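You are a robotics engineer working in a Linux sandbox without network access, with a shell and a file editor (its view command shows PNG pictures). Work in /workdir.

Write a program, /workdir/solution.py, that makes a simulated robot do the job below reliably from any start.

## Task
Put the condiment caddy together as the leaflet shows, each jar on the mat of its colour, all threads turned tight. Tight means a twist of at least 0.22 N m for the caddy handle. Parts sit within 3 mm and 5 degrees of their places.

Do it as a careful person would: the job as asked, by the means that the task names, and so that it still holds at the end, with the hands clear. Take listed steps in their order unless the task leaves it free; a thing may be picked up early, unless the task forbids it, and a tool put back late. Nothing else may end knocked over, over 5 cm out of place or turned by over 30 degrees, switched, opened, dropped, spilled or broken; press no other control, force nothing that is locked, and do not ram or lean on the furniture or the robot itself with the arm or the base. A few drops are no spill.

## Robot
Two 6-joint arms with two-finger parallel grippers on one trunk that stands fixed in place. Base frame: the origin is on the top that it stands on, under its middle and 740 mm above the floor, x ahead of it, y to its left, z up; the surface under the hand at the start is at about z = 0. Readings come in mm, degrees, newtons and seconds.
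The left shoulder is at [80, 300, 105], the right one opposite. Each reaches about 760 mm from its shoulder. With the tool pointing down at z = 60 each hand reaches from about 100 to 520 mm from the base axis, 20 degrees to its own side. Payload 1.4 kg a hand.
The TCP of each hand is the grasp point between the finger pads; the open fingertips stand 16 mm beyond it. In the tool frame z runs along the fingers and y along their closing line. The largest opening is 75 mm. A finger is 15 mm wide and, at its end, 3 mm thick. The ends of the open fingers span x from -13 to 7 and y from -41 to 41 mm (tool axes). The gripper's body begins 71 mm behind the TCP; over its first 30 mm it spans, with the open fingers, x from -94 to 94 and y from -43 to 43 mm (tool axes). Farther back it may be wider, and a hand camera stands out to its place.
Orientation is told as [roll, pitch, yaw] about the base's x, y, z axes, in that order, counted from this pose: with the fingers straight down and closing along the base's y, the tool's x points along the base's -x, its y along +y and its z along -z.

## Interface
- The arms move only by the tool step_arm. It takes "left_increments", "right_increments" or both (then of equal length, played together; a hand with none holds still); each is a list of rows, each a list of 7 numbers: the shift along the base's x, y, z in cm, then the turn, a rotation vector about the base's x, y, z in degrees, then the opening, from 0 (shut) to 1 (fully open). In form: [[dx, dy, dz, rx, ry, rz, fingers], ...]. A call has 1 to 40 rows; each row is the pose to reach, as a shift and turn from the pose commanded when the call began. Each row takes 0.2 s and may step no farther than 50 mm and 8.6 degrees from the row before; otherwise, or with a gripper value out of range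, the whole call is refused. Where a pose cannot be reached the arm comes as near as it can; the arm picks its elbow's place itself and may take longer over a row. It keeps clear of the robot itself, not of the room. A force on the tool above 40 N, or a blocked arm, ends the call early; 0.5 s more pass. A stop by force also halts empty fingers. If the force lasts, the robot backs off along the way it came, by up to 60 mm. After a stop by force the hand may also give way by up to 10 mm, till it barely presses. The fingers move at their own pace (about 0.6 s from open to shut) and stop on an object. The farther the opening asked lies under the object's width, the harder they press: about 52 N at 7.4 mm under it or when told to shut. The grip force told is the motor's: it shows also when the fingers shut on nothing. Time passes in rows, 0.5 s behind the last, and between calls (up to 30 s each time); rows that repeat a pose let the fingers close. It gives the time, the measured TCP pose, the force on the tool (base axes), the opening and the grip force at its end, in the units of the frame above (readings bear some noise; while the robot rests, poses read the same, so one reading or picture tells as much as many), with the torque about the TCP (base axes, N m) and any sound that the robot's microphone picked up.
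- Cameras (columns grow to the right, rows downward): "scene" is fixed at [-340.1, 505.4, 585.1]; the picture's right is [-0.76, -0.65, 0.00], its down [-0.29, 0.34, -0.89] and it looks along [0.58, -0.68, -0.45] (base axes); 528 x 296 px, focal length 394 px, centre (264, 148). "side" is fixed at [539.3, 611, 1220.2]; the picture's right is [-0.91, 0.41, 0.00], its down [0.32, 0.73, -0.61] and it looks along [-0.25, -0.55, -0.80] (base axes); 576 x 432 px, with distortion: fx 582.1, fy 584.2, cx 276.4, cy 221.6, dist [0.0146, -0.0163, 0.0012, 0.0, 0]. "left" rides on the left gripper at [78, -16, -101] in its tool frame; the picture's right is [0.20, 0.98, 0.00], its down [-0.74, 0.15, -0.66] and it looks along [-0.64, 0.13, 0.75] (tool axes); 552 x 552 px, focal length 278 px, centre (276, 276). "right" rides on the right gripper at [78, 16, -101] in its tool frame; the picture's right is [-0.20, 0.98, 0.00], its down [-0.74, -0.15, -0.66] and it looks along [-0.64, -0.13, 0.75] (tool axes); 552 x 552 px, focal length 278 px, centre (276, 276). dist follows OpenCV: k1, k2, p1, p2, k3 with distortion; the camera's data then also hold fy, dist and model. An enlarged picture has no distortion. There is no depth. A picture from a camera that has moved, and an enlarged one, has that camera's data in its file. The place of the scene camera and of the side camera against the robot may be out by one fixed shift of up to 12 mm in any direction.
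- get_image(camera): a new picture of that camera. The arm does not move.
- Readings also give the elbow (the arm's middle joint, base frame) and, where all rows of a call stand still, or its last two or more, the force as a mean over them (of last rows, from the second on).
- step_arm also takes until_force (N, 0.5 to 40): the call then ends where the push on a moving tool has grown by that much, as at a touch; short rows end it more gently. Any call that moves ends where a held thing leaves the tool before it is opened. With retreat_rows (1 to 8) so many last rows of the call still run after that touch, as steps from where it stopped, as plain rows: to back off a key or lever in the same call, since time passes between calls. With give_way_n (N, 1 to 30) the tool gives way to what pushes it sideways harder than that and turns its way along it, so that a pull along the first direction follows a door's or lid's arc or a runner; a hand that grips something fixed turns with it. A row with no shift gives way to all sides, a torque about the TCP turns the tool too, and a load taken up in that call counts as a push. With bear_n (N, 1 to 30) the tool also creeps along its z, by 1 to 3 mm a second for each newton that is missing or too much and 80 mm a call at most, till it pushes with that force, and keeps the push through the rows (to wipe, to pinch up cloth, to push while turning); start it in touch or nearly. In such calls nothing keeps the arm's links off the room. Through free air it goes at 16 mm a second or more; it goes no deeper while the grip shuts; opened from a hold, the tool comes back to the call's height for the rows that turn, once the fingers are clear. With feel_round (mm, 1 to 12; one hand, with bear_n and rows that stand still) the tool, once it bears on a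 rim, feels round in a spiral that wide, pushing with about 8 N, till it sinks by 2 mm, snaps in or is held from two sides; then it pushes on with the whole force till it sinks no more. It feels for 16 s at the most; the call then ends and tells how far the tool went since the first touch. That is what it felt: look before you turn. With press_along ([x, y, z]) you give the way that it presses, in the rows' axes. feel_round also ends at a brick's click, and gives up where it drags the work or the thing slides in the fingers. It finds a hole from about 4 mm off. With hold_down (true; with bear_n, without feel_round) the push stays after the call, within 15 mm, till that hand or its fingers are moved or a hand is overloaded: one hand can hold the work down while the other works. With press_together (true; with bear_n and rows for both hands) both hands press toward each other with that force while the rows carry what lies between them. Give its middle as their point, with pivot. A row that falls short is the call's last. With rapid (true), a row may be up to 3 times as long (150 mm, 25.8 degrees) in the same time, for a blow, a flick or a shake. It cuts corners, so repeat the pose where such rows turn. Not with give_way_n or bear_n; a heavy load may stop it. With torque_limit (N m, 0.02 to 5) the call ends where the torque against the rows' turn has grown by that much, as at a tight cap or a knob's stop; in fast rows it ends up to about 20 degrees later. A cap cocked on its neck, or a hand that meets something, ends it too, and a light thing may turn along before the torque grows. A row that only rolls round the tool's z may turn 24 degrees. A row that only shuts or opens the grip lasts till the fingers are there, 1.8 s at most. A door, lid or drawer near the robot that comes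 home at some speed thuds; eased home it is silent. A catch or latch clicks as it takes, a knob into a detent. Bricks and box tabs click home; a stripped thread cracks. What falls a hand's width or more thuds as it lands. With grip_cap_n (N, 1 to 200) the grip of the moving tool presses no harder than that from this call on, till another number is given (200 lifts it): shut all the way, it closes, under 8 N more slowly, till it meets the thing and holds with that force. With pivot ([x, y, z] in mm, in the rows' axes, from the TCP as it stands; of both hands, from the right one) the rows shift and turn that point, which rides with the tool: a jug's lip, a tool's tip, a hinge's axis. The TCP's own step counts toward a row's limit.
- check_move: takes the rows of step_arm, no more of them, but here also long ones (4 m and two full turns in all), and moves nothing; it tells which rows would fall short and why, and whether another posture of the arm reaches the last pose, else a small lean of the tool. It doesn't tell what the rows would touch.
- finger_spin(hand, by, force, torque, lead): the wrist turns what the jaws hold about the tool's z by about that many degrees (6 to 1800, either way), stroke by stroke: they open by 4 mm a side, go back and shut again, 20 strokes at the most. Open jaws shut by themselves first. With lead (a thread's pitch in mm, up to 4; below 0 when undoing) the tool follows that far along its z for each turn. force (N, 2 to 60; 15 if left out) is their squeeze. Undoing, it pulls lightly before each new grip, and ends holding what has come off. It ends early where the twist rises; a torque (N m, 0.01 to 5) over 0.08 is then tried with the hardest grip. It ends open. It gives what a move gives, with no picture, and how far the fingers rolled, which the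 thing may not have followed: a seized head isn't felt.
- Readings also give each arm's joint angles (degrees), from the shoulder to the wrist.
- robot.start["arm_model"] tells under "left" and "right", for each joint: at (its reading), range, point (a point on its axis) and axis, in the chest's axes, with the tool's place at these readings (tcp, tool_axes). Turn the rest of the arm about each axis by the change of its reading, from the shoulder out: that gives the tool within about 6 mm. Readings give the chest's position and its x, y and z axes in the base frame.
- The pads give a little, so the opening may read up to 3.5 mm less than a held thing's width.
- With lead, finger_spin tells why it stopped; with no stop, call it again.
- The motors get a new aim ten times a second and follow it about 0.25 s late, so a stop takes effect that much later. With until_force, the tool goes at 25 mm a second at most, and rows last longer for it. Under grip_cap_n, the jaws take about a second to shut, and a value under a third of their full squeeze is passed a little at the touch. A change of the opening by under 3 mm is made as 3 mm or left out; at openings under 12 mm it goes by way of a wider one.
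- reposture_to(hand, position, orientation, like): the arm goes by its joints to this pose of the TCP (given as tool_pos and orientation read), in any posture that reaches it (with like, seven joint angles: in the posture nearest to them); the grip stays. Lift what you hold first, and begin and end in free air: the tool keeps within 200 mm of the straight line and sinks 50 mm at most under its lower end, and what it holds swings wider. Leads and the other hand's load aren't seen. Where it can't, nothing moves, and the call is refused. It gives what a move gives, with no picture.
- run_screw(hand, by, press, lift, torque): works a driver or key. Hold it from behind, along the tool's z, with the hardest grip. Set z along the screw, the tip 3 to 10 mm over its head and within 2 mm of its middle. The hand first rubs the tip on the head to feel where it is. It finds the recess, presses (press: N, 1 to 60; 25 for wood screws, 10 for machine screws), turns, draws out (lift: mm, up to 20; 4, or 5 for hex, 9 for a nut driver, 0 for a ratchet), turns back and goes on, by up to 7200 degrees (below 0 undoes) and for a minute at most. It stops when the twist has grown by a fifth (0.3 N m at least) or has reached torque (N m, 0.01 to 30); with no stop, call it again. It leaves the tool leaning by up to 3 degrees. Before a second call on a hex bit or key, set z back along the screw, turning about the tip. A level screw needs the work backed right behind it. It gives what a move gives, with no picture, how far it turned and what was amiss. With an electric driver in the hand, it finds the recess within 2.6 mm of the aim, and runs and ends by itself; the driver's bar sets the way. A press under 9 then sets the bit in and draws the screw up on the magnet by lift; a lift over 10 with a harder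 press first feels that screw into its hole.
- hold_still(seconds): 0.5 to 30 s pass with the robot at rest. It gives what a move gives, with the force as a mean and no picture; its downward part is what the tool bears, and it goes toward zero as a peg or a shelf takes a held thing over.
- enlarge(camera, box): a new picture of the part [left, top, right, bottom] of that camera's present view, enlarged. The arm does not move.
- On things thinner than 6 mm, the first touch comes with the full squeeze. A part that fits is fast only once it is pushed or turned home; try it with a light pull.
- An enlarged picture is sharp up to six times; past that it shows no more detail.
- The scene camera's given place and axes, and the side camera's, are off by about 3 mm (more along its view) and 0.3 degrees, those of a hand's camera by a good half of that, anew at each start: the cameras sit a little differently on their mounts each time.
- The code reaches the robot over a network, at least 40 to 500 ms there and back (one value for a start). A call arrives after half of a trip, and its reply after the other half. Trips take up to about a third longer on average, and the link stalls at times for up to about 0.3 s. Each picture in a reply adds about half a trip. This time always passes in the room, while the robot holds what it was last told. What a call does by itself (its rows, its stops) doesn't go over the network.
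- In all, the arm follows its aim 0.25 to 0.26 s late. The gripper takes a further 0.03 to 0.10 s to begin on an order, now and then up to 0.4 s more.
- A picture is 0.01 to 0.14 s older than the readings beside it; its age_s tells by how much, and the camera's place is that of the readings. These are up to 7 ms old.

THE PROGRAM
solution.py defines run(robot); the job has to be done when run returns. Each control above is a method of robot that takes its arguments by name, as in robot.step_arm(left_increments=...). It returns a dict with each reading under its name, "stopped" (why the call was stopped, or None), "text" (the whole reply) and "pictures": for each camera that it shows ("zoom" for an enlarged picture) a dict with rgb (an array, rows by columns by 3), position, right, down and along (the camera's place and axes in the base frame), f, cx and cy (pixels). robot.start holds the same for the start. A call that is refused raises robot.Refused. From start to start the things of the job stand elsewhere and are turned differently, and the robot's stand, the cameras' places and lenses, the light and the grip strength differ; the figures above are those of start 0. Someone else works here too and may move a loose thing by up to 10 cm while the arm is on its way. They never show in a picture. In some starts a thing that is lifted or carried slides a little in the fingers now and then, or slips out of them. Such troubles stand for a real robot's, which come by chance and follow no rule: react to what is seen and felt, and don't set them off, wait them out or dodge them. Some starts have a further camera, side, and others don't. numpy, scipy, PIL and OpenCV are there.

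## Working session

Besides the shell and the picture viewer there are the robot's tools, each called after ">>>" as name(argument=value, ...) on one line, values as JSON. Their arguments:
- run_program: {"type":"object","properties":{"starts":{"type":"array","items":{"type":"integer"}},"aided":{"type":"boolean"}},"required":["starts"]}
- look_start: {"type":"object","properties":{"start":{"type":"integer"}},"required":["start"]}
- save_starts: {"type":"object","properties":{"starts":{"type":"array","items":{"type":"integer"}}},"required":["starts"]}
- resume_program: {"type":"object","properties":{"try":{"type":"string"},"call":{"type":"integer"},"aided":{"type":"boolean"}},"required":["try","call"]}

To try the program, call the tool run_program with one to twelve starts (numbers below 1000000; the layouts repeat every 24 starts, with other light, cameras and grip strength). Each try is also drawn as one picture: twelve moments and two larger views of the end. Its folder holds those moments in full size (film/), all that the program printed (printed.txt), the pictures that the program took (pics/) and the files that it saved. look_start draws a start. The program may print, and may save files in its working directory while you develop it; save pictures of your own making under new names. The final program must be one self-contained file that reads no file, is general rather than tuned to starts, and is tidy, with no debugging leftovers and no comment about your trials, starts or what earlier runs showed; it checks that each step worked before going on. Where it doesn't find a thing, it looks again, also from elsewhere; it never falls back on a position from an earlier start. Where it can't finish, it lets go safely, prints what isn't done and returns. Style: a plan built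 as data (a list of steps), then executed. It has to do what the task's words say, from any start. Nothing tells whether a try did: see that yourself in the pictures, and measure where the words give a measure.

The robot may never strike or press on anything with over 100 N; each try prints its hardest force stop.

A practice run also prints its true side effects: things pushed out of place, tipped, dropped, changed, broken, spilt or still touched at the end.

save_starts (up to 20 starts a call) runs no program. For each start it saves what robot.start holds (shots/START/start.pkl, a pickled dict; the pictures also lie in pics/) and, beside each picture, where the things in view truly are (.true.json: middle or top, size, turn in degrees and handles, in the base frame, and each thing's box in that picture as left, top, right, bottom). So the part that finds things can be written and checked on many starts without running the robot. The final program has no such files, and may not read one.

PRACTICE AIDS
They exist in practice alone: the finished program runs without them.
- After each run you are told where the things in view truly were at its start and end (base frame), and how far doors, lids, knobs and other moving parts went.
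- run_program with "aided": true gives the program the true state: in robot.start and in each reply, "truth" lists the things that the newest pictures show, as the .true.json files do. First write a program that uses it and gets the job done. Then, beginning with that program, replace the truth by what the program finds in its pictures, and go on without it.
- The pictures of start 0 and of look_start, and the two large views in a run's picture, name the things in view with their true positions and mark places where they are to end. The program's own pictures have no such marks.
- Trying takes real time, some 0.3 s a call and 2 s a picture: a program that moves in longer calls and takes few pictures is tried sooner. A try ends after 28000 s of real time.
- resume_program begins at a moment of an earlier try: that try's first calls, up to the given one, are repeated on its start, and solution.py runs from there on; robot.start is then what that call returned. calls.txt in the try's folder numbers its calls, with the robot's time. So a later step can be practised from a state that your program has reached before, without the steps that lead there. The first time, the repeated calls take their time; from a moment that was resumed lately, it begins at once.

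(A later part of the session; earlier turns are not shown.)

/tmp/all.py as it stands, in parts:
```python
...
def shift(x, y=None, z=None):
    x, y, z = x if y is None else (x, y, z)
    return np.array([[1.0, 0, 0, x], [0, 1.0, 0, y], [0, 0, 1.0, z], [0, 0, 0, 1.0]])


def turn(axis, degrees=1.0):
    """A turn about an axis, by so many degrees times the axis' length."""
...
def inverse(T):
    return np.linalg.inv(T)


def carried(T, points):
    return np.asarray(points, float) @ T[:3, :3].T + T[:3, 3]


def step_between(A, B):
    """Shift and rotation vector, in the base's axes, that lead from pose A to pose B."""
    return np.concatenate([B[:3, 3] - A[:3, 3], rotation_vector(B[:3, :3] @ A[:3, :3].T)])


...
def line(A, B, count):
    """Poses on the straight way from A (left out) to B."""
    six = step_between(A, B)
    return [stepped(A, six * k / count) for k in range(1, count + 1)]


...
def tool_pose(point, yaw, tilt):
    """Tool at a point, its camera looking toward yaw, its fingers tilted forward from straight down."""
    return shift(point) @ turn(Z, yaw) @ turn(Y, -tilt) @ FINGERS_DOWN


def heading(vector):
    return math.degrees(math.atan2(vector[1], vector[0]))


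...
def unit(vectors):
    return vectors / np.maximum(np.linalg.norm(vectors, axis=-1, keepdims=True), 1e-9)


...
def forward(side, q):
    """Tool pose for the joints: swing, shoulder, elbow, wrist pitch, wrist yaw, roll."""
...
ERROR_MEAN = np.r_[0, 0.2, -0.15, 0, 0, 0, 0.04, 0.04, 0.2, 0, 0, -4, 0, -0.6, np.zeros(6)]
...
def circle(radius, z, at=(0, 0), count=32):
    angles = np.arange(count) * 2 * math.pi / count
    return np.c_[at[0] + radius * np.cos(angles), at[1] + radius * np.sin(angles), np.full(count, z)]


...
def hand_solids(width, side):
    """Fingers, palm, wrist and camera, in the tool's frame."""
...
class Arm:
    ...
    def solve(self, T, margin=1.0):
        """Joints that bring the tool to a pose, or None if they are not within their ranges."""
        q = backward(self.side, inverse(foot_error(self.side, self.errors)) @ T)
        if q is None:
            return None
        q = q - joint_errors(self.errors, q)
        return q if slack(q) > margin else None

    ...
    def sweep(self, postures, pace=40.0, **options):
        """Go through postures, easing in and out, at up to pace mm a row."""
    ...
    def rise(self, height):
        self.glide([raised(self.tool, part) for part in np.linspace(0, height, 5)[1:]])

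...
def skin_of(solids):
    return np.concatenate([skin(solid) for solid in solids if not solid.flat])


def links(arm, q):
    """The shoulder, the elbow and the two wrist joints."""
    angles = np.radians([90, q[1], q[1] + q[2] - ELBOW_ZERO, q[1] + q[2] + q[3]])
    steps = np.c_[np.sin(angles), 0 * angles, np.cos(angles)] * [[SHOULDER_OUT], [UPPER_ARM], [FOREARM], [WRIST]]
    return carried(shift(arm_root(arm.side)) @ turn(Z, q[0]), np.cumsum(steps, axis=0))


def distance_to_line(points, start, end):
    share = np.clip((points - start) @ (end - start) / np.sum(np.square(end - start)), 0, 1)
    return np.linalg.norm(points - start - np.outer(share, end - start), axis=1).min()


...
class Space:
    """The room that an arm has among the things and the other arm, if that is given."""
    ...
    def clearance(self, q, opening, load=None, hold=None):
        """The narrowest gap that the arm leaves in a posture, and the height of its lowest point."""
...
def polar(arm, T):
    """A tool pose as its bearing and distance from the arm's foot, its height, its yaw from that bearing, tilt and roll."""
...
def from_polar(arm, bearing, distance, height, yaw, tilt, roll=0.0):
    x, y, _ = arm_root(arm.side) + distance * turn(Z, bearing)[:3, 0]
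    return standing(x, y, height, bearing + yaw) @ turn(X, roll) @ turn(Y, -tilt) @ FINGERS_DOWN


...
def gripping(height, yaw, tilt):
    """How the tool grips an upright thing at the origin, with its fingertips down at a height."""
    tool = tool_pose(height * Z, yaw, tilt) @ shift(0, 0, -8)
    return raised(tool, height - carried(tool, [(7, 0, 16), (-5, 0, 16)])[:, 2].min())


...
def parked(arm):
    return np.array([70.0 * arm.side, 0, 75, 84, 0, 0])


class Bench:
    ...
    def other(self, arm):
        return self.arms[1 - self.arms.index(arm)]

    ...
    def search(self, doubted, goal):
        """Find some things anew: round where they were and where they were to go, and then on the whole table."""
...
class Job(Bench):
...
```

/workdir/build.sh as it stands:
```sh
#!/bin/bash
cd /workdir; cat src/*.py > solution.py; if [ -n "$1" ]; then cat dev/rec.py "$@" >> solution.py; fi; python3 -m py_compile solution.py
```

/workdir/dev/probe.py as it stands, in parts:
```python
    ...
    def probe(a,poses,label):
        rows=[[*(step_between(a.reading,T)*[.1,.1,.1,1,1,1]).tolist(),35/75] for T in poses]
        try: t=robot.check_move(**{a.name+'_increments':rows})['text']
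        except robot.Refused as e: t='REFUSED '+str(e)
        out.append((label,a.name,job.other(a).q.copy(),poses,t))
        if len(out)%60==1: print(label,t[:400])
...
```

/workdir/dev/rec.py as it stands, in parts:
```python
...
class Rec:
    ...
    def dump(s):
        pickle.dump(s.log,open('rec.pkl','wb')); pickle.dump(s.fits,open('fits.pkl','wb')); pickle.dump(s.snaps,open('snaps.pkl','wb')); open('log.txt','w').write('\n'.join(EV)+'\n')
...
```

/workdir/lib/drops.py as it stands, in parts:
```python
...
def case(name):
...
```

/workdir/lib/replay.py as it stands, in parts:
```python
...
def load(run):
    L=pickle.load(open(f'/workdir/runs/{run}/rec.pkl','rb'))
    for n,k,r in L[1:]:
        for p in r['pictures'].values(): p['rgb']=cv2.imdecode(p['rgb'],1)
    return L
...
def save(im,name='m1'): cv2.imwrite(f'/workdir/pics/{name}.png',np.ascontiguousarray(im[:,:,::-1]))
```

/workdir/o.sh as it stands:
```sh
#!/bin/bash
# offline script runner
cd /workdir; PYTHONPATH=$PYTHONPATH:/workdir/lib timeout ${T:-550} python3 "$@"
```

```bash
cd /workdir && cat > /tmp/a.py <<'E'
from drops import *
import re
P=pickle.load(open('/workdir/runs/027_start9/probe.pkl','rb'))
job,lost,V,t=case('026_start33_518'); l,r=job.arms
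for a in job.arms: a.errors=0*ERROR_MEAN
rows=[]
for label,name,oq,poses,t in P:
    m=re.search(r'\(row (\d+): ([^;]*); short by ([\d.]+)',t)
    a=l if name=='left' else r; job.other(a).q=oq
    k=int(m.group(1))-1 if m else len(poses)-1
    q=a.solve(poses[k]); g=Space(a,job.other(a),[]).clearance(q,35)[0]
    rows.append((label,round(oq[0]),bool(m),k,m and m.group(2)[-14:],m and float(m.group(3)),polar(a,poses[k])[[1,2,3,4]].round(),poses[k][:2,3].round(),round(g)))
for lab in ('self','other'):
    R=[x for x in rows if x[0]==lab]
    for pk in sorted({x[1] for x in R}):
        print(lab,pk,'blocked gaps',sorted(x[-1] for x in R if x[2] and x[1]==pk and x[3]>0),'first row',sum(x[2] and x[3]==0 for x in R if x[1]==pk))
        print('   free gaps',sorted(x[-1] for x in R if not x[2] and x[1]==pk))
for x in sorted([x for x in rows if x[2] and x[3]>0 and x[0]=='self'],key=lambda x:-x[-1])[::4]: print(x[3:])
print()
for x in sorted([x for x in rows if x[2] and x[0]=='other'],key=lambda x:-x[-1])[::6]: print(x[1],x[3:])
E
./o.sh /tmp/a.py
```

```text
self -70 blocked gaps [-11, -10, -9, -9, -9, -9, -9, -8, -8, -7, -7, -7, -7, -6, -6, -6, -5, -5, -5, -5, -4, -3, -3, -2, -2, -1, -1, -1, -1, 0, 1, 1, 1, 1, 1, 1, 1, 2, 2, 2, 2, 2, 2, 3, 3, 3, 3, 3, 4, 4, 4, 4, 5, 5, 5, 5, 5, 5, 5, 6, 6, 6, 6, 6, 7, 7, 7, 7, 7, 7, 7, 7, 8, 8, 8, 8, 8, 8, 9, 9, 9, 9, 9, 9, 9, 9, 9, 9, 10, 10, 10, 10, 10, 10, 10, 11, 11, 11, 11, 13] first row 0
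   free gaps [-1, 2, 5, 5, 6, 7, 9, 11, 11, 12, 12, 12, 13, 13, 14, 14, 14, 15, 15, 17, 17, 18, 18, 20, 20, 20, 22, 24, 24, 25, 26, 29, 29, 30, 30, 30, 30, 30, 30, 30, 30, 30, 30, 30, 30, 30, 30, 30, 30, 30]
other 70 blocked gaps [-24, -18, -18, -17, -17, -17, -17, -17, -17, -16, -15, -15, -15, -15, -15, -14, -14, -14, -14, -13, -13, -13, -13, -13, -12, -12, -12, -12, -12, -12, -12, -11, -11, -11, -11, -11, -11, -9, -9, -9, -9, -9, -9, -8, -8, -8, -8, -7, -7, -7, -6, -6, -6, -6, -3, -3, -1, -1, 0, 0, 0, 1, 1, 2, 2, 3, 3, 4, 5, 5, 5, 8, 8, 8, 9, 10, 10, 10, 12, 12, 14, 14, 14, 16, 17, 19, 26, 30, 30] first row 10
   free gaps [-11, -9, -3, 0, 3, 10, 12, 12, 13, 14, 16, 17, 19, 20, 20, 21, 21, 22, 24, 25, 25]
other 90 blocked gaps [-28, -27, -25, -25, -24, -23, -23, -23, -23, -22, -22, -21, -18, -17, -16, -16, -16, -15, -15, -15, -15, -14, -14, -14, -14, -13, -13, -10, -9, -9, -9, -9, -8, -8, -8, -8, -8, -8, -7, -6, -6, -5, -5, -5, -5, -4, -4, -4, -3, -2, 3, 3, 3, 5, 5, 7, 8, 9, 10, 11, 11, 12, 13, 15, 26] first row 10
   free gaps [-22, -17, -13, -11, -8, -8, -7, -4, -4, -3, -3, 0, 1, 1, 2, 2, 4, 7, 9, 9, 9, 10, 10, 10, 12, 12, 13, 14, 14, 16, 16, 16, 17, 17, 18, 18, 20, 20, 21, 21, 21, 22, 23, 23, 24]
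(22, "e robot's body", 3.0, array([112.,  34.,  72.,  10.]), array([172., 300.]), 13)
(23, "e robot's body", 4.0, array([108.,  56.,  61.,  10.]), array([168., 300.]), 11)
(23, "e robot's body", 7.0, array([108.,  44., -61.,  10.]), array([168., 300.]), 10)
(22, "e robot's body", 5.0, array([112.,  46.,  70.,  20.]), array([172., 300.]), 9)
(24, "e robot's body", 5.0, array([104.,  32., -72.,   0.]), array([164., 300.]), 9)
(29, "e robot's body", 4.0, array([84., 89., 29., 10.]), array([144., 300.]), 9)
(23, "e robot's body", 5.0, array([108.,  34., -99.,  10.]), array([168., 300.]), 8)
(27, "e robot's body", 4.0, array([92., 99., 99.,  0.]), array([152., 300.]), 7)
(23, "e robot's body", 6.0, array([ 108.,   49., -105.,   10.]), array([168., 300.]), 7)
(27, "e robot's body", 5.0, array([ 92.,  92., -96.,  10.]), array([152., 300.]), 6)
(15, "e robot's body", 6.0, array([140.,  56., -39.,  30.]), array([200., 300.]), 6)
(25, "e robot's body", 4.0, array([ 100.,   81., -106.,   10.]), array([160., 300.]), 5)
(28, "e robot's body", 6.0, array([ 88., 100., -85.,  10.]), array([148., 300.]), 4)
(27, "e robot's body", 6.0, array([ 92.,  91., -81.,  10.]), array([152., 300.]), 3)
(28, "e robot's body", 4.0, array([ 88.,  99., -78.,   0.]), array([148., 300.]), 3)
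(25, "e robot's body", 6.0, array([100.,  82., 104.,   0.]), array([160., 300.]), 2)
(26, "e robot's body", 3.0, array([ 96.,  86., -87.,  10.]), array([156., 300.]), 1)
(23, "e robot's body", 7.0, array([108.,  64., -48.,  20.]), array([168., 300.]), 1)
(13, "e robot's body", 4.0, array([148.,  44.,   1.,   0.]), array([208., 300.]), -1)
(14, "e robot's body", 6.0, array([144.,  56., -19.,   0.]), array([204., 300.]), -2)
(31, "e robot's body", 5.0, array([ 76., 152.,  -6.,  30.]), array([136., 300.]), -5)
(5, "e robot's body", 5.0, array([180.,  99.,   2.,  30.]), array([240., 300.]), -6)
(18, "e robot's body", 7.0, array([128.,  65.,  11.,  10.]), array([188., 300.]), -7)
(29, "e robot's body", 3.0, array([84., 33., 31.,  0.]), array([144., 300.]), -8)
(28, "e robot's body", 5.0, array([ 88., 133., -13.,  20.]), array([148., 300.]), -9)

70 (6, "e robot's body", 6.0, array([490.,  61.,  29.,  50.]), array([106., 188.]), 30)
70 (3, "e robot's body", 6.0, array([475.,  45.,  28.,  40.]), array([ 75., 175.]), 16)
70 (2, "e robot's body", 6.0, array([470.,  35.,  22.,  60.]), array([ 64., 170.]), 12)
70 (2, "e robot's body", 8.0, array([470.,  28.,  27.,  20.]), array([ 82., 169.]), 10)
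70 (20, ' the other arm', 3.0, array([560., 104., -29.,  40.]), array([149., 253.]), 8)
70 (21, ' the other arm', 4.0, array([565.,  28.,  17.,  30.]), array([167., 255.]), 5)
90 (5, "e robot's body", 7.0, array([485.,  53.,  15.,  20.]), array([ 96., 184.]), 3)
70 (36, ' the other arm', 6.0, array([640., 127., -12.,  50.]), array([172., 330.]), 1)
90 (25, ' the other arm', 7.0, array([585.,  95.,   4.,  60.]), array([131., 281.]), -2)
90 (17, "e robot's body", 5.0, array([545.,  76.,  11.,  50.]), array([ 70., 245.]), -4)
70 (20, ' the other arm', 8.0, array([560., 205.,   1.,  50.]), array([ 61., 260.]), -6)
70 (24, ' the other arm', 5.0, array([580., 158.,  22.,  60.]), array([116., 277.]), -7)
70 (26, ' the other arm', 6.0, array([590.,  90., -18.,  50.]), array([145., 284.]), -8)
90 (25, ' the other arm', 7.0, array([585., 158.,  -4.,  50.]), array([ 72., 285.]), -8)
70 (22, ' the other arm', 4.0, array([570., 117., -11.,  60.]), array([116., 267.]), -9)
70 (0, "e robot's body", 24.0, array([460.,  52.,  -3.,  60.]), array([ 96., 159.]), -10)
70 (18, ' the other arm', 5.0, array([550.,  91.,  30.,  30.]), array([125., 246.]), -11)
70 (21, ' the other arm', 6.0, array([565., 278., -16.,  60.]), array([ 90., 264.]), -12)
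70 (14, ' the other arm', 4.0, array([530., 114.,   3.,  30.]), array([ 88., 229.]), -13)
70 (20, ' the other arm', 4.0, array([560., 170., -11.,  50.]), array([ 85., 259.]), -14)
70 (17, ' the other arm', 6.0, array([545., 131.,  16.,  40.]), array([ 64., 245.]), -15)
90 (23, ' the other arm', 7.0, array([575., 142., -14.,  40.]), array([ 62., 275.]), -15)
90 (34, ' the other arm', 6.0, array([630., 218.,  -2.,  60.]), array([ 74., 330.]), -16)
70 (0, "e robot's body", 19.0, array([460.,  38.,  -1.,  50.]), array([ 80., 160.]), -17)
90 (22, ' the other arm', 4.0, array([570., 123.,  -1.,  40.]), array([102., 268.]), -18)
90 (19, ' the other arm', 3.0, array([555., 109.,  27.,  60.]), array([ 64., 255.]), -22)
90 (21, ' the other arm', 5.0, array([565., 131., -24.,  60.]), array([ 83., 265.]), -23)
90 (18, ' the other arm', 4.0, array([550.,  86., -27.,  30.]), array([ 69., 250.]), -25)
70 (0, "e robot's body", 51.0, array([460.,  55., -28.,  50.]), array([ 92., 159.]), -33)
```

```bash
cd /workdir && cat > /tmp/a.py <<'E'
from drops import *
job,lost,V,t=case('026_start33_518'); l,r=job.arms
r.q=parked(r); print(l.errors[:12])
for d in (91,109):
  for tilt in (0,10,15,20,25,30,40):
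    s=''
    for yaw in range(-105,106,15):
        h=inverse(gripping(88,90,tilt)); z0=12+inverse(h)[2,3]
        out=[]
        for dz in (0,25,51):
            T=from_polar(l,0,d,z0+dz,yaw,tilt); q=l.solve(T)
            out.append(None if q is None else Space(l,None,[]).clearance(q,35)[0])
        s+=' '+('%3d'%min(out) if None not in out else ''.join('-' if o is None else 'o' for o in out))
    print(d,'tilt',tilt,'z0 %.0f'%z0,s)
E
./o.sh /tmp/a.py
```

```text
[-0.1  0.   0.1  1.  -1.9  3.4  0.   0.1  0.2  5.1 -6.7 -3. ]
91 tilt 0 z0 116  --- --- o-- o-- o-- o-- o-- o-- o-- o-- o-- o-- o-- o-- ---
91 tilt 10 z0 117  --- --- o-- o-- o-- oo- oo- oo- oo- oo- oo- o-- o-- --- ---
91 tilt 15 z0 117  --- --- --- o-- o-- oo- oo- oo- oo- oo- oo- o-- o-- --- ---
91 tilt 20 z0 117  --- --- --- o-- o-- oo- -16 -15   2 oo- oo- o-- --- --- ---
91 tilt 25 z0 117  --- --- --- --- o-- oo- -16 -19   3   9 oo- o-- --- --- ---
91 tilt 30 z0 117  --- --- --- --- --- oo- -11 -24   6 oo- o-- --- --- --- ---
91 tilt 40 z0 117  --- --- --- --- --- --- --- -oo  -4 --- --- --- --- --- ---
109 tilt 0 z0 116  o-- o-- o-- o-- oo- oo- oo- oo- oo- oo- oo- oo- o-- o-- o--
109 tilt 10 z0 117  --- o-- o-- oo- oo- oo- oo-  -1  10 oo- oo- oo- o-- o-- ---
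109 tilt 15 z0 117  --- --- o-- oo- oo-  10  -8  -5   8  27 oo- oo- o-- o-- ---
109 tilt 20 z0 117  --- --- o-- o-- oo-  12 -12  -9   7  25  21 oo- o-- --- ---
109 tilt 25 z0 117  --- --- --- o-- oo-  14 -15 -14   6  20 oo- o-- o-- --- ---
109 tilt 30 z0 117  --- --- --- --- oo-   9 -17 -19   5  13 oo- o-- --- --- ---
109 tilt 40 z0 117  --- --- --- --- --- o-- -15 -32 -10   7 o-- --- --- --- ---
```

```bash
cd /workdir && cat > /tmp/a.py <<'E'
from drops import *
job,lost,V,t=case('026_start33_518'); l,r=job.arms
r.q=parked(r); l.errors=ERROR_MEAN
CAM=np.array([78,0,-101.]); SIGHT=unit(np.array([-0.35,0,0.93]))
sp=Space(l,None,[])
for st in [(235,0,15),(235,60,10),(225,105,0),(240,0,40),(240,35,10),(250,90,-10),(330,0,0),(330,50,0),(330,95,-20),(330,95,5),(330,-95,5),(300,120,0)]:
    s=''
    for d in (150,200,250,300,400,500,600,680):
        p=from_polar(l,0,d,20,0,0)[:3,3]
        T=tool_pose(p,st[1],st[2])@shift(-CAM-st[0]*SIGHT); res='      -     '
        for lean_ in range(0,56,5):
            TT=shift(p)@turn(Y,-lean_)@shift(-p)@T; q=l.solve(TT,2)
            if q is not None and sp.clearance(q,0)[0]>20:
                e=carried(TT,CAM)-p; res='%2d z%3d %2d@%4d'%(lean_,TT[2,3],math.degrees(math.acos(unit(e)[2])),heading(-e)); break
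        s+=' | '+res.ljust(14)
    print(str(st).ljust(15),s)
print(forward(1,np.array([85,25,45,84,0,0.]))[:3,3])
E
./o.sh /tmp/a.py
```

```text
(235, 0, 15)     |       -        |  0 z133 35@   0 |  0 z133 35@   0 |  0 z133 35@   0 |  0 z133 35@   0 |  0 z133 35@   0 | 15 z120 50@   0 | 25 z108 60@   0
(235, 60, 10)    |  0 z136 30@  59 |  0 z136 30@  59 |  0 z136 30@  59 |  0 z136 30@  59 |  0 z136 30@  59 | 10 z132 36@  47 | 25 z120 47@  36 | 35 z107 56@  32
(225, 105, 0)    |  0 z129 20@ 105 |  0 z129 20@ 105 |  0 z129 20@ 105 |  0 z129 20@ 105 |  0 z129 20@ 105 | 10 z127 20@  77 | 25 z119 27@  47 | 35 z109 35@  36
(240, 0, 40)     |       -        |       -        |       -        |       -        |  0 z110 60@   0 |  0 z110 60@   0 |  0 z110 60@   0 |  0 z110 60@   0
(240, 35, 10)    |  0 z140 30@  35 |  0 z140 30@  35 |  0 z140 30@  35 |  0 z140 30@  35 |  0 z140 30@  35 | 10 z134 39@  27 | 20 z125 48@  23 | 30 z113 57@  20
(250, 90, -10)   |       -        |  0 z152 10@  90 |  0 z152 10@  90 |  0 z152 10@  90 |  5 z152 11@  65 | 15 z148 18@  35 | 25 z140 27@  23 | 35 z128 36@  18
(330, 0, 0)      |       -        |       -        | 20 z202 40@   0 | 15 z210 35@   0 | 15 z210 35@   0 | 20 z202 40@   0 | 30 z180 50@   0 | 35 z168 55@   0
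(330, 50, 0)     |       -        |       -        | 20 z206 36@  26 | 15 z214 32@  30 | 15 z214 32@  30 | 20 z206 36@  26 | 25 z197 41@  24 | 35 z176 50@  20
(330, 95, -20)   |       -        |       -        |       -        | 20 z214 19@   1 | 15 z220 14@   2 | 20 z214 19@   1 | 25 z207 24@   1 | 35 z188 34@   1
(330, 95, 5)     |       -        |       -        | 20 z213 30@  57 | 15 z218 28@  65 | 15 z218 28@  65 | 20 z213 30@  57 | 25 z206 33@  51 | 35 z189 40@  41
(330, -95, 5)    |       -        |       -        | 20 z213 30@ -57 | 15 z218 28@ -65 | 15 z218 28@ -65 | 20 z213 30@ -57 | 25 z206 33@ -51 | 35 z189 40@ -41
(300, 120, 0)    |       -        | 25 z188 22@  52 | 10 z199 17@  92 | 20 z193 19@  63 | 50 z146 42@  26 |       -        |       -        |       -       
[ 95.5 705.5 249.3]
```

```bash
cd /workdir && cat > dev/probe.py <<'E'
def run(robot):
    import re,random
    job=Job(robot); l,r=job.arms; rng=np.random.default_rng(2); out=[]
    for a in job.arms:
        a.opening=35; a.rise(120); a.sweep([parked(a)]); a.errors=ERROR_MEAN*0
    def probe(a,poses,label):
        rows=[[*(step_between(a.reading,T)*[.1,.1,.1,1,1,1]).tolist(),35/75] for T in poses]
        try: t=robot.check_move(**{a.name+'_increments':rows})['text']
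        except robot.Refused as e: t='REFUSED '+str(e)
        out.append((label,a.name,job.other(a).q.copy(),poses,t))
    l.sweep([np.array([85,25,45,84,0,0.])]); l.sweep([np.array([85,25,45,84,0,0.])])
    for group,(ys,home) in enumerate([((-220,0),[50,0,75,84,0,0]),((0,330),[65,10,65,75,0,0]),((-600,-380),[-60,0,75,84,0,0])]):
        r.sweep([np.array(home,float)]); n=0
        while n<(170,260,70)[group]:
            x,y=rng.uniform(30,175),rng.uniform(*ys); tilt=rng.choice([0,10,20,30,40,50]); yaw=rng.uniform(-90,90)
            b,d=polar(r,shift(x,y,0))[:2]
            poses=[from_polar(r,b,d,z,yaw,tilt) for z in np.arange(170,17,-4.0)]
            poses=[T for T in poses if r.solve(T) is not None]
            if len(poses)<18 or poses[-1][2,3]>20 or Space(r,l,[]).clearance(r.solve(poses[0]),35)[0]<8: continue
            n+=1; probe(r,poses,'down')
    pickle.dump(out,open('probe.pkl','wb'))
E
./build.sh dev/probe.py
```

```text
(no output)
```

>>> run_program(starts=[9], aided=true)

```text
start 9: the program ran to its end; ended at 194 s after 509 calls; force stops 0; side effects: none; picture: runs/028_start9/film.png
truly, at the start (base frame, mm): caddy base middle [234.0, 221.0, 42.0], turned 1.0 degrees; ring plate middle [522.0, 470.0, 12.0], turned 177.0 degrees; brass pillar middle [313.0, -45.0, 22.0], turned -169.0 degrees; condiment spoon middle [404.0, -20.0, 69.0], turned -90.0 degrees; chilli flake jar middle [315.0, 45.0, 35.0], turned 87.0 degrees; jar lid middle [107.0, -163.0, 15.0], turned 177.0 degrees; brass pillar middle [246.0, 62.0, 22.0], turned 166.0 degrees; condiment spoon middle [404.0, -62.0, 69.0], turned -90.0 degrees; sugar jar middle [464.0, 164.0, 35.0], turned 99.0 degrees; jar lid middle [270.0, 531.0, 15.0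], turned 176.0 degrees; brass pillar middle [206.0, -201.0, 22.0], turned -23.0 degrees; condiment spoon middle [404.0, -104.0, 69.0], turned -90.0 degrees; fish sauce jar middle [321.0, 419.0, 35.0], turned 70.0 degrees; jar lid middle [84.0, 565.0, 15.0], turned -16.0 degrees; brass pillar middle [467.0, -26.0, 22.0], turned 71.0 degrees; condiment spoon middle [404.0, -146.0, 69.0], turned -90.0 degrees
truly, at the end (base frame, mm): caddy base middle [234.0, 221.0, 42.0], turned 1.0 degrees; ring plate middle [522.0, 470.0, 12.0], turned 177.0 degrees; brass pillar middle [313.0, -45.0, 22.0], turned -169.0 degrees; chilli flake jar middle [315.0, 45.0, 35.0], turned 87.0 degrees; jar lid middle [107.0, -163.0, 15.0], turned 177.0 degrees; brass pillar middle [246.0, 62.0, 22.0], turned 166.0 degrees; condiment spoon middle [404.0, -62.0, 69.0], turned -90.0 degrees; sugar jar middle [464.0, 164.0, 35.0], turned 99.0 degrees; jar lid middle [270.0, 531.0, 15.0], turned 176.0 degrees; brass pillar middle [206.0, -201.0, 22.0], turned -23.0 degrees; condiment spoon middle [404.0, -104.0, 69.0], turned -90.0 degrees; fish sauce jar middle [321.0, 419.0, 35.0], turned 70.0 degrees; jar lid middle [84.0, 565.0, 15.0], turned -16.0 degrees; condiment spoon middle [404.0, -146.0, 69.0], turned -90.0 degrees; chilli vinegar jar middle [180.0, 58.0, 35.0], turned 133.0 degrees; jar lid middle [248.0, -326.0, 15.0], turned 79.0 degrees
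```

```bash
cd /workdir && cat > /tmp/a.py <<'E'
from drops import *
import re
P=pickle.load(open('/workdir/runs/028_start9/probe.pkl','rb'))
job,lost,V,t=case('026_start33_518'); l,r=job.arms
for a in job.arms: a.errors=0*ERROR_MEAN
im=np.full((480,1000*1+450,3),255,np.uint8); s=1.5
def px(x,y): return int((345-y)*s),int((260-x)*s)
for y in range(-600,331,50): cv2.line(im,px(0,y),px(250,y),(220,220,220)); cv2.putText(im,str(y),px(-15,y+10),0,.4,(0,0,0))
for x in range(0,251,50): cv2.line(im,px(x,340),px(x,-600),(220,220,220))
for y in (300,-300): cv2.circle(im,px(60,y),int(48*s),(0,160,0)); cv2.rectangle(im,px(24,y-102),px(100,y+102),(0,160,0))
cv2.circle(im,px(0,0),int(52*s),(0,160,0))
for label,name,oq,poses,t in P:
    m=re.search(r'\(row (\d+): ([^;]*); short by ([\d.]+)',t); l.q=oq
    k=int(m.group(1))-1 if m else len(poses)-1
    if m and k==0: continue
    T=poses[k]; tip=carried(T,(1,0,16)); g=Space(r,l,[]).clearance(r.solve(T),35)[0]
    if not m: cv2.circle(im,px(*tip[:2]),2,(0,0,255),-1)
    elif g>8: cv2.putText(im,str(round(tip[2])),px(tip[0]-3,tip[1]+5),0,.35,(255,0,0) if 'body' in m.group(2) else (200,0,200))
    else: cv2.circle(im,px(*tip[:2]),2,(255,160,0),-1)
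save(im)
E
./o.sh /tmp/a.py
```

```text
(no output)
```

View /workdir/pics/m1.png

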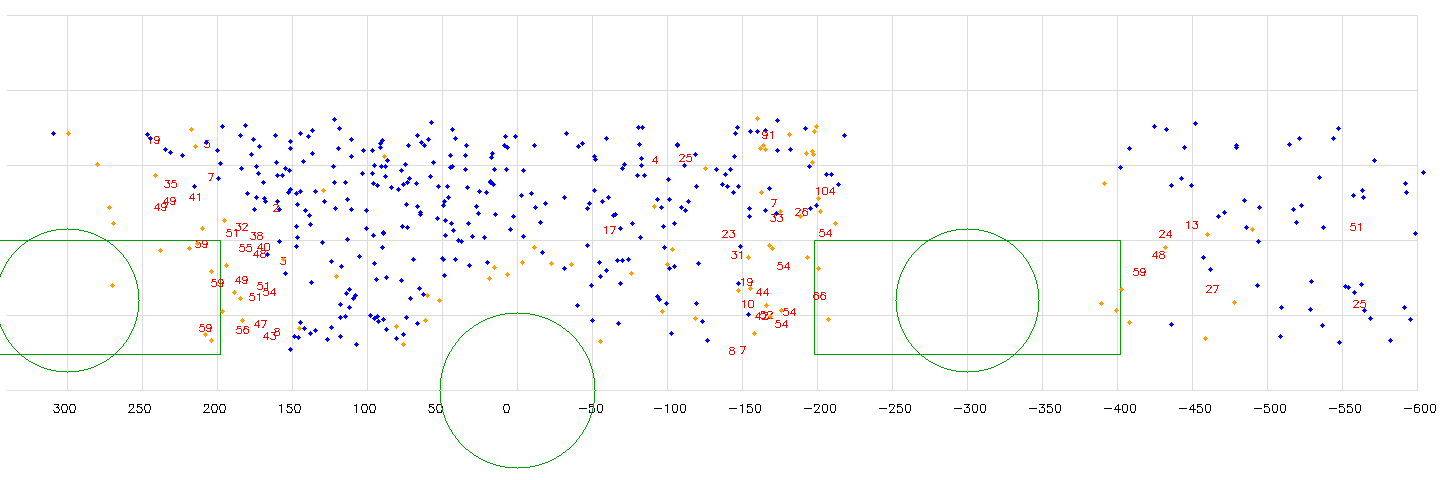

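```bash
cd /workdir && cat > /tmp/a.py <<'E'
from drops import *
import re
from scipy.optimize import minimize
P=pickle.load(open('/workdir/runs/028_start9/probe.pkl','rb'))+pickle.load(open('/workdir/runs/027_start9/probe.pkl','rb'))
job,lost,V,t=case('026_start33_518'); l,r=job.arms
for a in job.arms: a.errors=0*ERROR_MEAN
D=[]
for label,name,oq,poses,t in P:
    m=re.search(r'\(row (\d+): ([^;]*); short by ([\d.]+)',t); a=l if name=='left' else r; o=job.other(a); o.q=oq
    k=int(m.group(1))-1 if m else len(poses)
    if k==0 or (m and 'meet' not in m.group(2)): continue
    for kk,blocked in ([(k,1)] if m else [])+[(k-1,0)]:
        q=a.solve(poses[kk]); so=hand_solids(35,a.side); T=poses[kk]
        f,b=carried(T,skin_of(so[:-3])),carried(T,skin_of(so[-3:])); j=links(a,q); jo=links(o,oq)
        bones=np.concatenate([np.linspace(u,v,8)[2:] for u,v in zip(j,j[1:])])
        D.append((blocked,m and m.group(2),f,b,bones,j,jo,a.side,polar(a,T)[1:5].round(),T[:2,3].round()))
A=lambda *a: np.array(a,float)
def cols(h,z):
    out=[]
    for bl,why,f,b,bones,j,jo,side,*_ in D:
        row=[]
        for pts,off in ((f,0),(b,3)):
            row.append([min(distance_to_line(pts,A(60,y-h,z),A(60,y+h,z)) for y in (300,-300))-off,
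                min(distance_to_line(pts,A(60,y,0),A(60,y,100)) for y in (300,-300))-off,
                distance_to_line(pts,A(0,0,0),A(0,0,70))-off,distance_to_line(pts,A(0,0,100),A(-100,0,700))-off,
                distance_to_line(pts,*jo[:2])-off,distance_to_line(pts,*j[:2])-off])
        row=list(np.min(row,0))+[distance_to_line(bones,A(0,0,100),A(-100,0,700)),distance_to_line(bones,*jo[:2])]
        out.append(row)
    return np.array(out)
B=np.array([d[0] for d in D])>0
for h,z in ((75,0),(85,0),(95,0),(85,10),(85,-10)):
    C=cols(h,z)
    def f(R):
        g=(C-R).min(1); return 4*np.minimum(np.maximum(g[B]-1,0),15).sum()+np.minimum(np.maximum(1-g[~B],0),15).sum()
    R=minimize(f,[55,50,52,30,45,35,65,80],method='Powell').x; g=(C-R).min(1)
    print(h,z,round(f(R)),R,'blocked>2:',np.sort(g[B])[::-1][:25].round(),'free<0',(g[~B]<0).sum(),(g[~B]<-8).sum(),'which',np.bincount((C-R).argmin(1)[B]))
    if (h,z)==(85,0):
        for i in np.argsort(-g*B)[:10]: print('    ',D[i][1][-12:],D[i][7:],(C-R)[i].round())
E
./o.sh /tmp/a.py
```

```text
75 0 3100 [  64.8   38.9 -273.9   31.7   44.1   42.5 -345.2   80. ] blocked>2: [30. 28. 21. 21. 19. 18. 14. 14. 13. 10.  9.  8.  8.  7.  7.  7.  6.  6.  6.  6.  6.  6.  6.  6.  5.] free<0 258 86 which [117  35   0  19  82 141]
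85 0 3281 [  61.4   36.1  -16.5   31.7   44.7   42.6 -345.2   80. ] blocked>2: [28. 26. 20. 20. 18. 18. 14. 14. 13. 11. 10.  9.  9.  8.  8.  8.  7.  7.  6.  6.  6.  6.  6.  6.  6.] free<0 272 94 which [117  27   0  18  90 142]
     robot's body (-1, array([426.,  18.,  -9.,  40.]), array([130., 120.])) [ 32. 102.  67.  28. 112. 208. 466. 201.]
     robot's body (-1, array([194.,  18., -81.,  40.]), array([ 138., -123.])) [ 26. 109.  64.  30. 332.  83. 473. 349.]
     he other arm (-1, array([580.,  88.,  22.,  60.]), array([144., 274.])) [ 36.  25. 199. 154.  20. 263. 504. 114.]
     he other arm (-1, array([575., 177., -30.,  50.]), array([168., 265.])) [103.  78. 205. 124.  20. 222. 468.  54.]
     robot's body (-1, array([241.,  54.,  67.,  50.]), array([ 43., -59.])) [ 71. 141.  67.  18. 291. 115. 522. 349.]
     he other arm (-1, array([575., 190., -29.,  50.]), array([165., 265.])) [116.  85. 212. 124.  18. 212. 467.  54.]
     he other arm (-1, array([540., 125., -22.,  30.]), array([139., 234.])) [ 64.  46. 177.  94.  14. 151. 469.  53.]
     he other arm (-1, array([560., 104., -29.,  40.]), array([149., 253.])) [ 56.  35. 167. 104.  14. 225. 465.  49.]
     he other arm (-1, array([550., 108., -20.,  30.]), array([144., 243.])) [ 53.  40. 178. 103.  13. 156. 471.  47.]
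     he other arm (-1, array([585.,  95.,   4.,  60.]), array([131., 281.])) [ 30.  13. 164. 118.  11. 271. 477. 126.]
95 0 3561 [  57.9   44.6   -6.5   31.7   43.6   42.7 -344.5   80. ] blocked>2: [27. 23. 21. 19. 18. 17. 15. 15. 14. 13. 11.  9.  9.  8.  7.  6.  6.  6.  6.  6.  6.  6.  6.  6.  5.] free<0 283 117 which [112  47   0  16  76 143]
85 10 3152 [  54.3   39.   -57.2   31.7   43.9   42.6 -345.5   80. ] blocked>2: [28. 28. 21. 21. 19. 18. 15. 14. 14. 10. 10.  9.  9.  8.  7.  7.  7.  6.  6.  6.  6.  6.  6.  6.  6.] free<0 263 88 which [117  35   0  18  82 142]
85 -10 3482 [  69.3   38.9  -37.7   31.7   43.9   42.6 -345.2   80. ] blocked>2: [26. 24. 21. 21. 19. 18. 15. 15. 14. 10.  9.  8.  8.  7.  7.  7.  7.  7.  7.  7.  6.  6.  6.  6.  6.] free<0 279 111 which [119  35   0  16  82 142]
```

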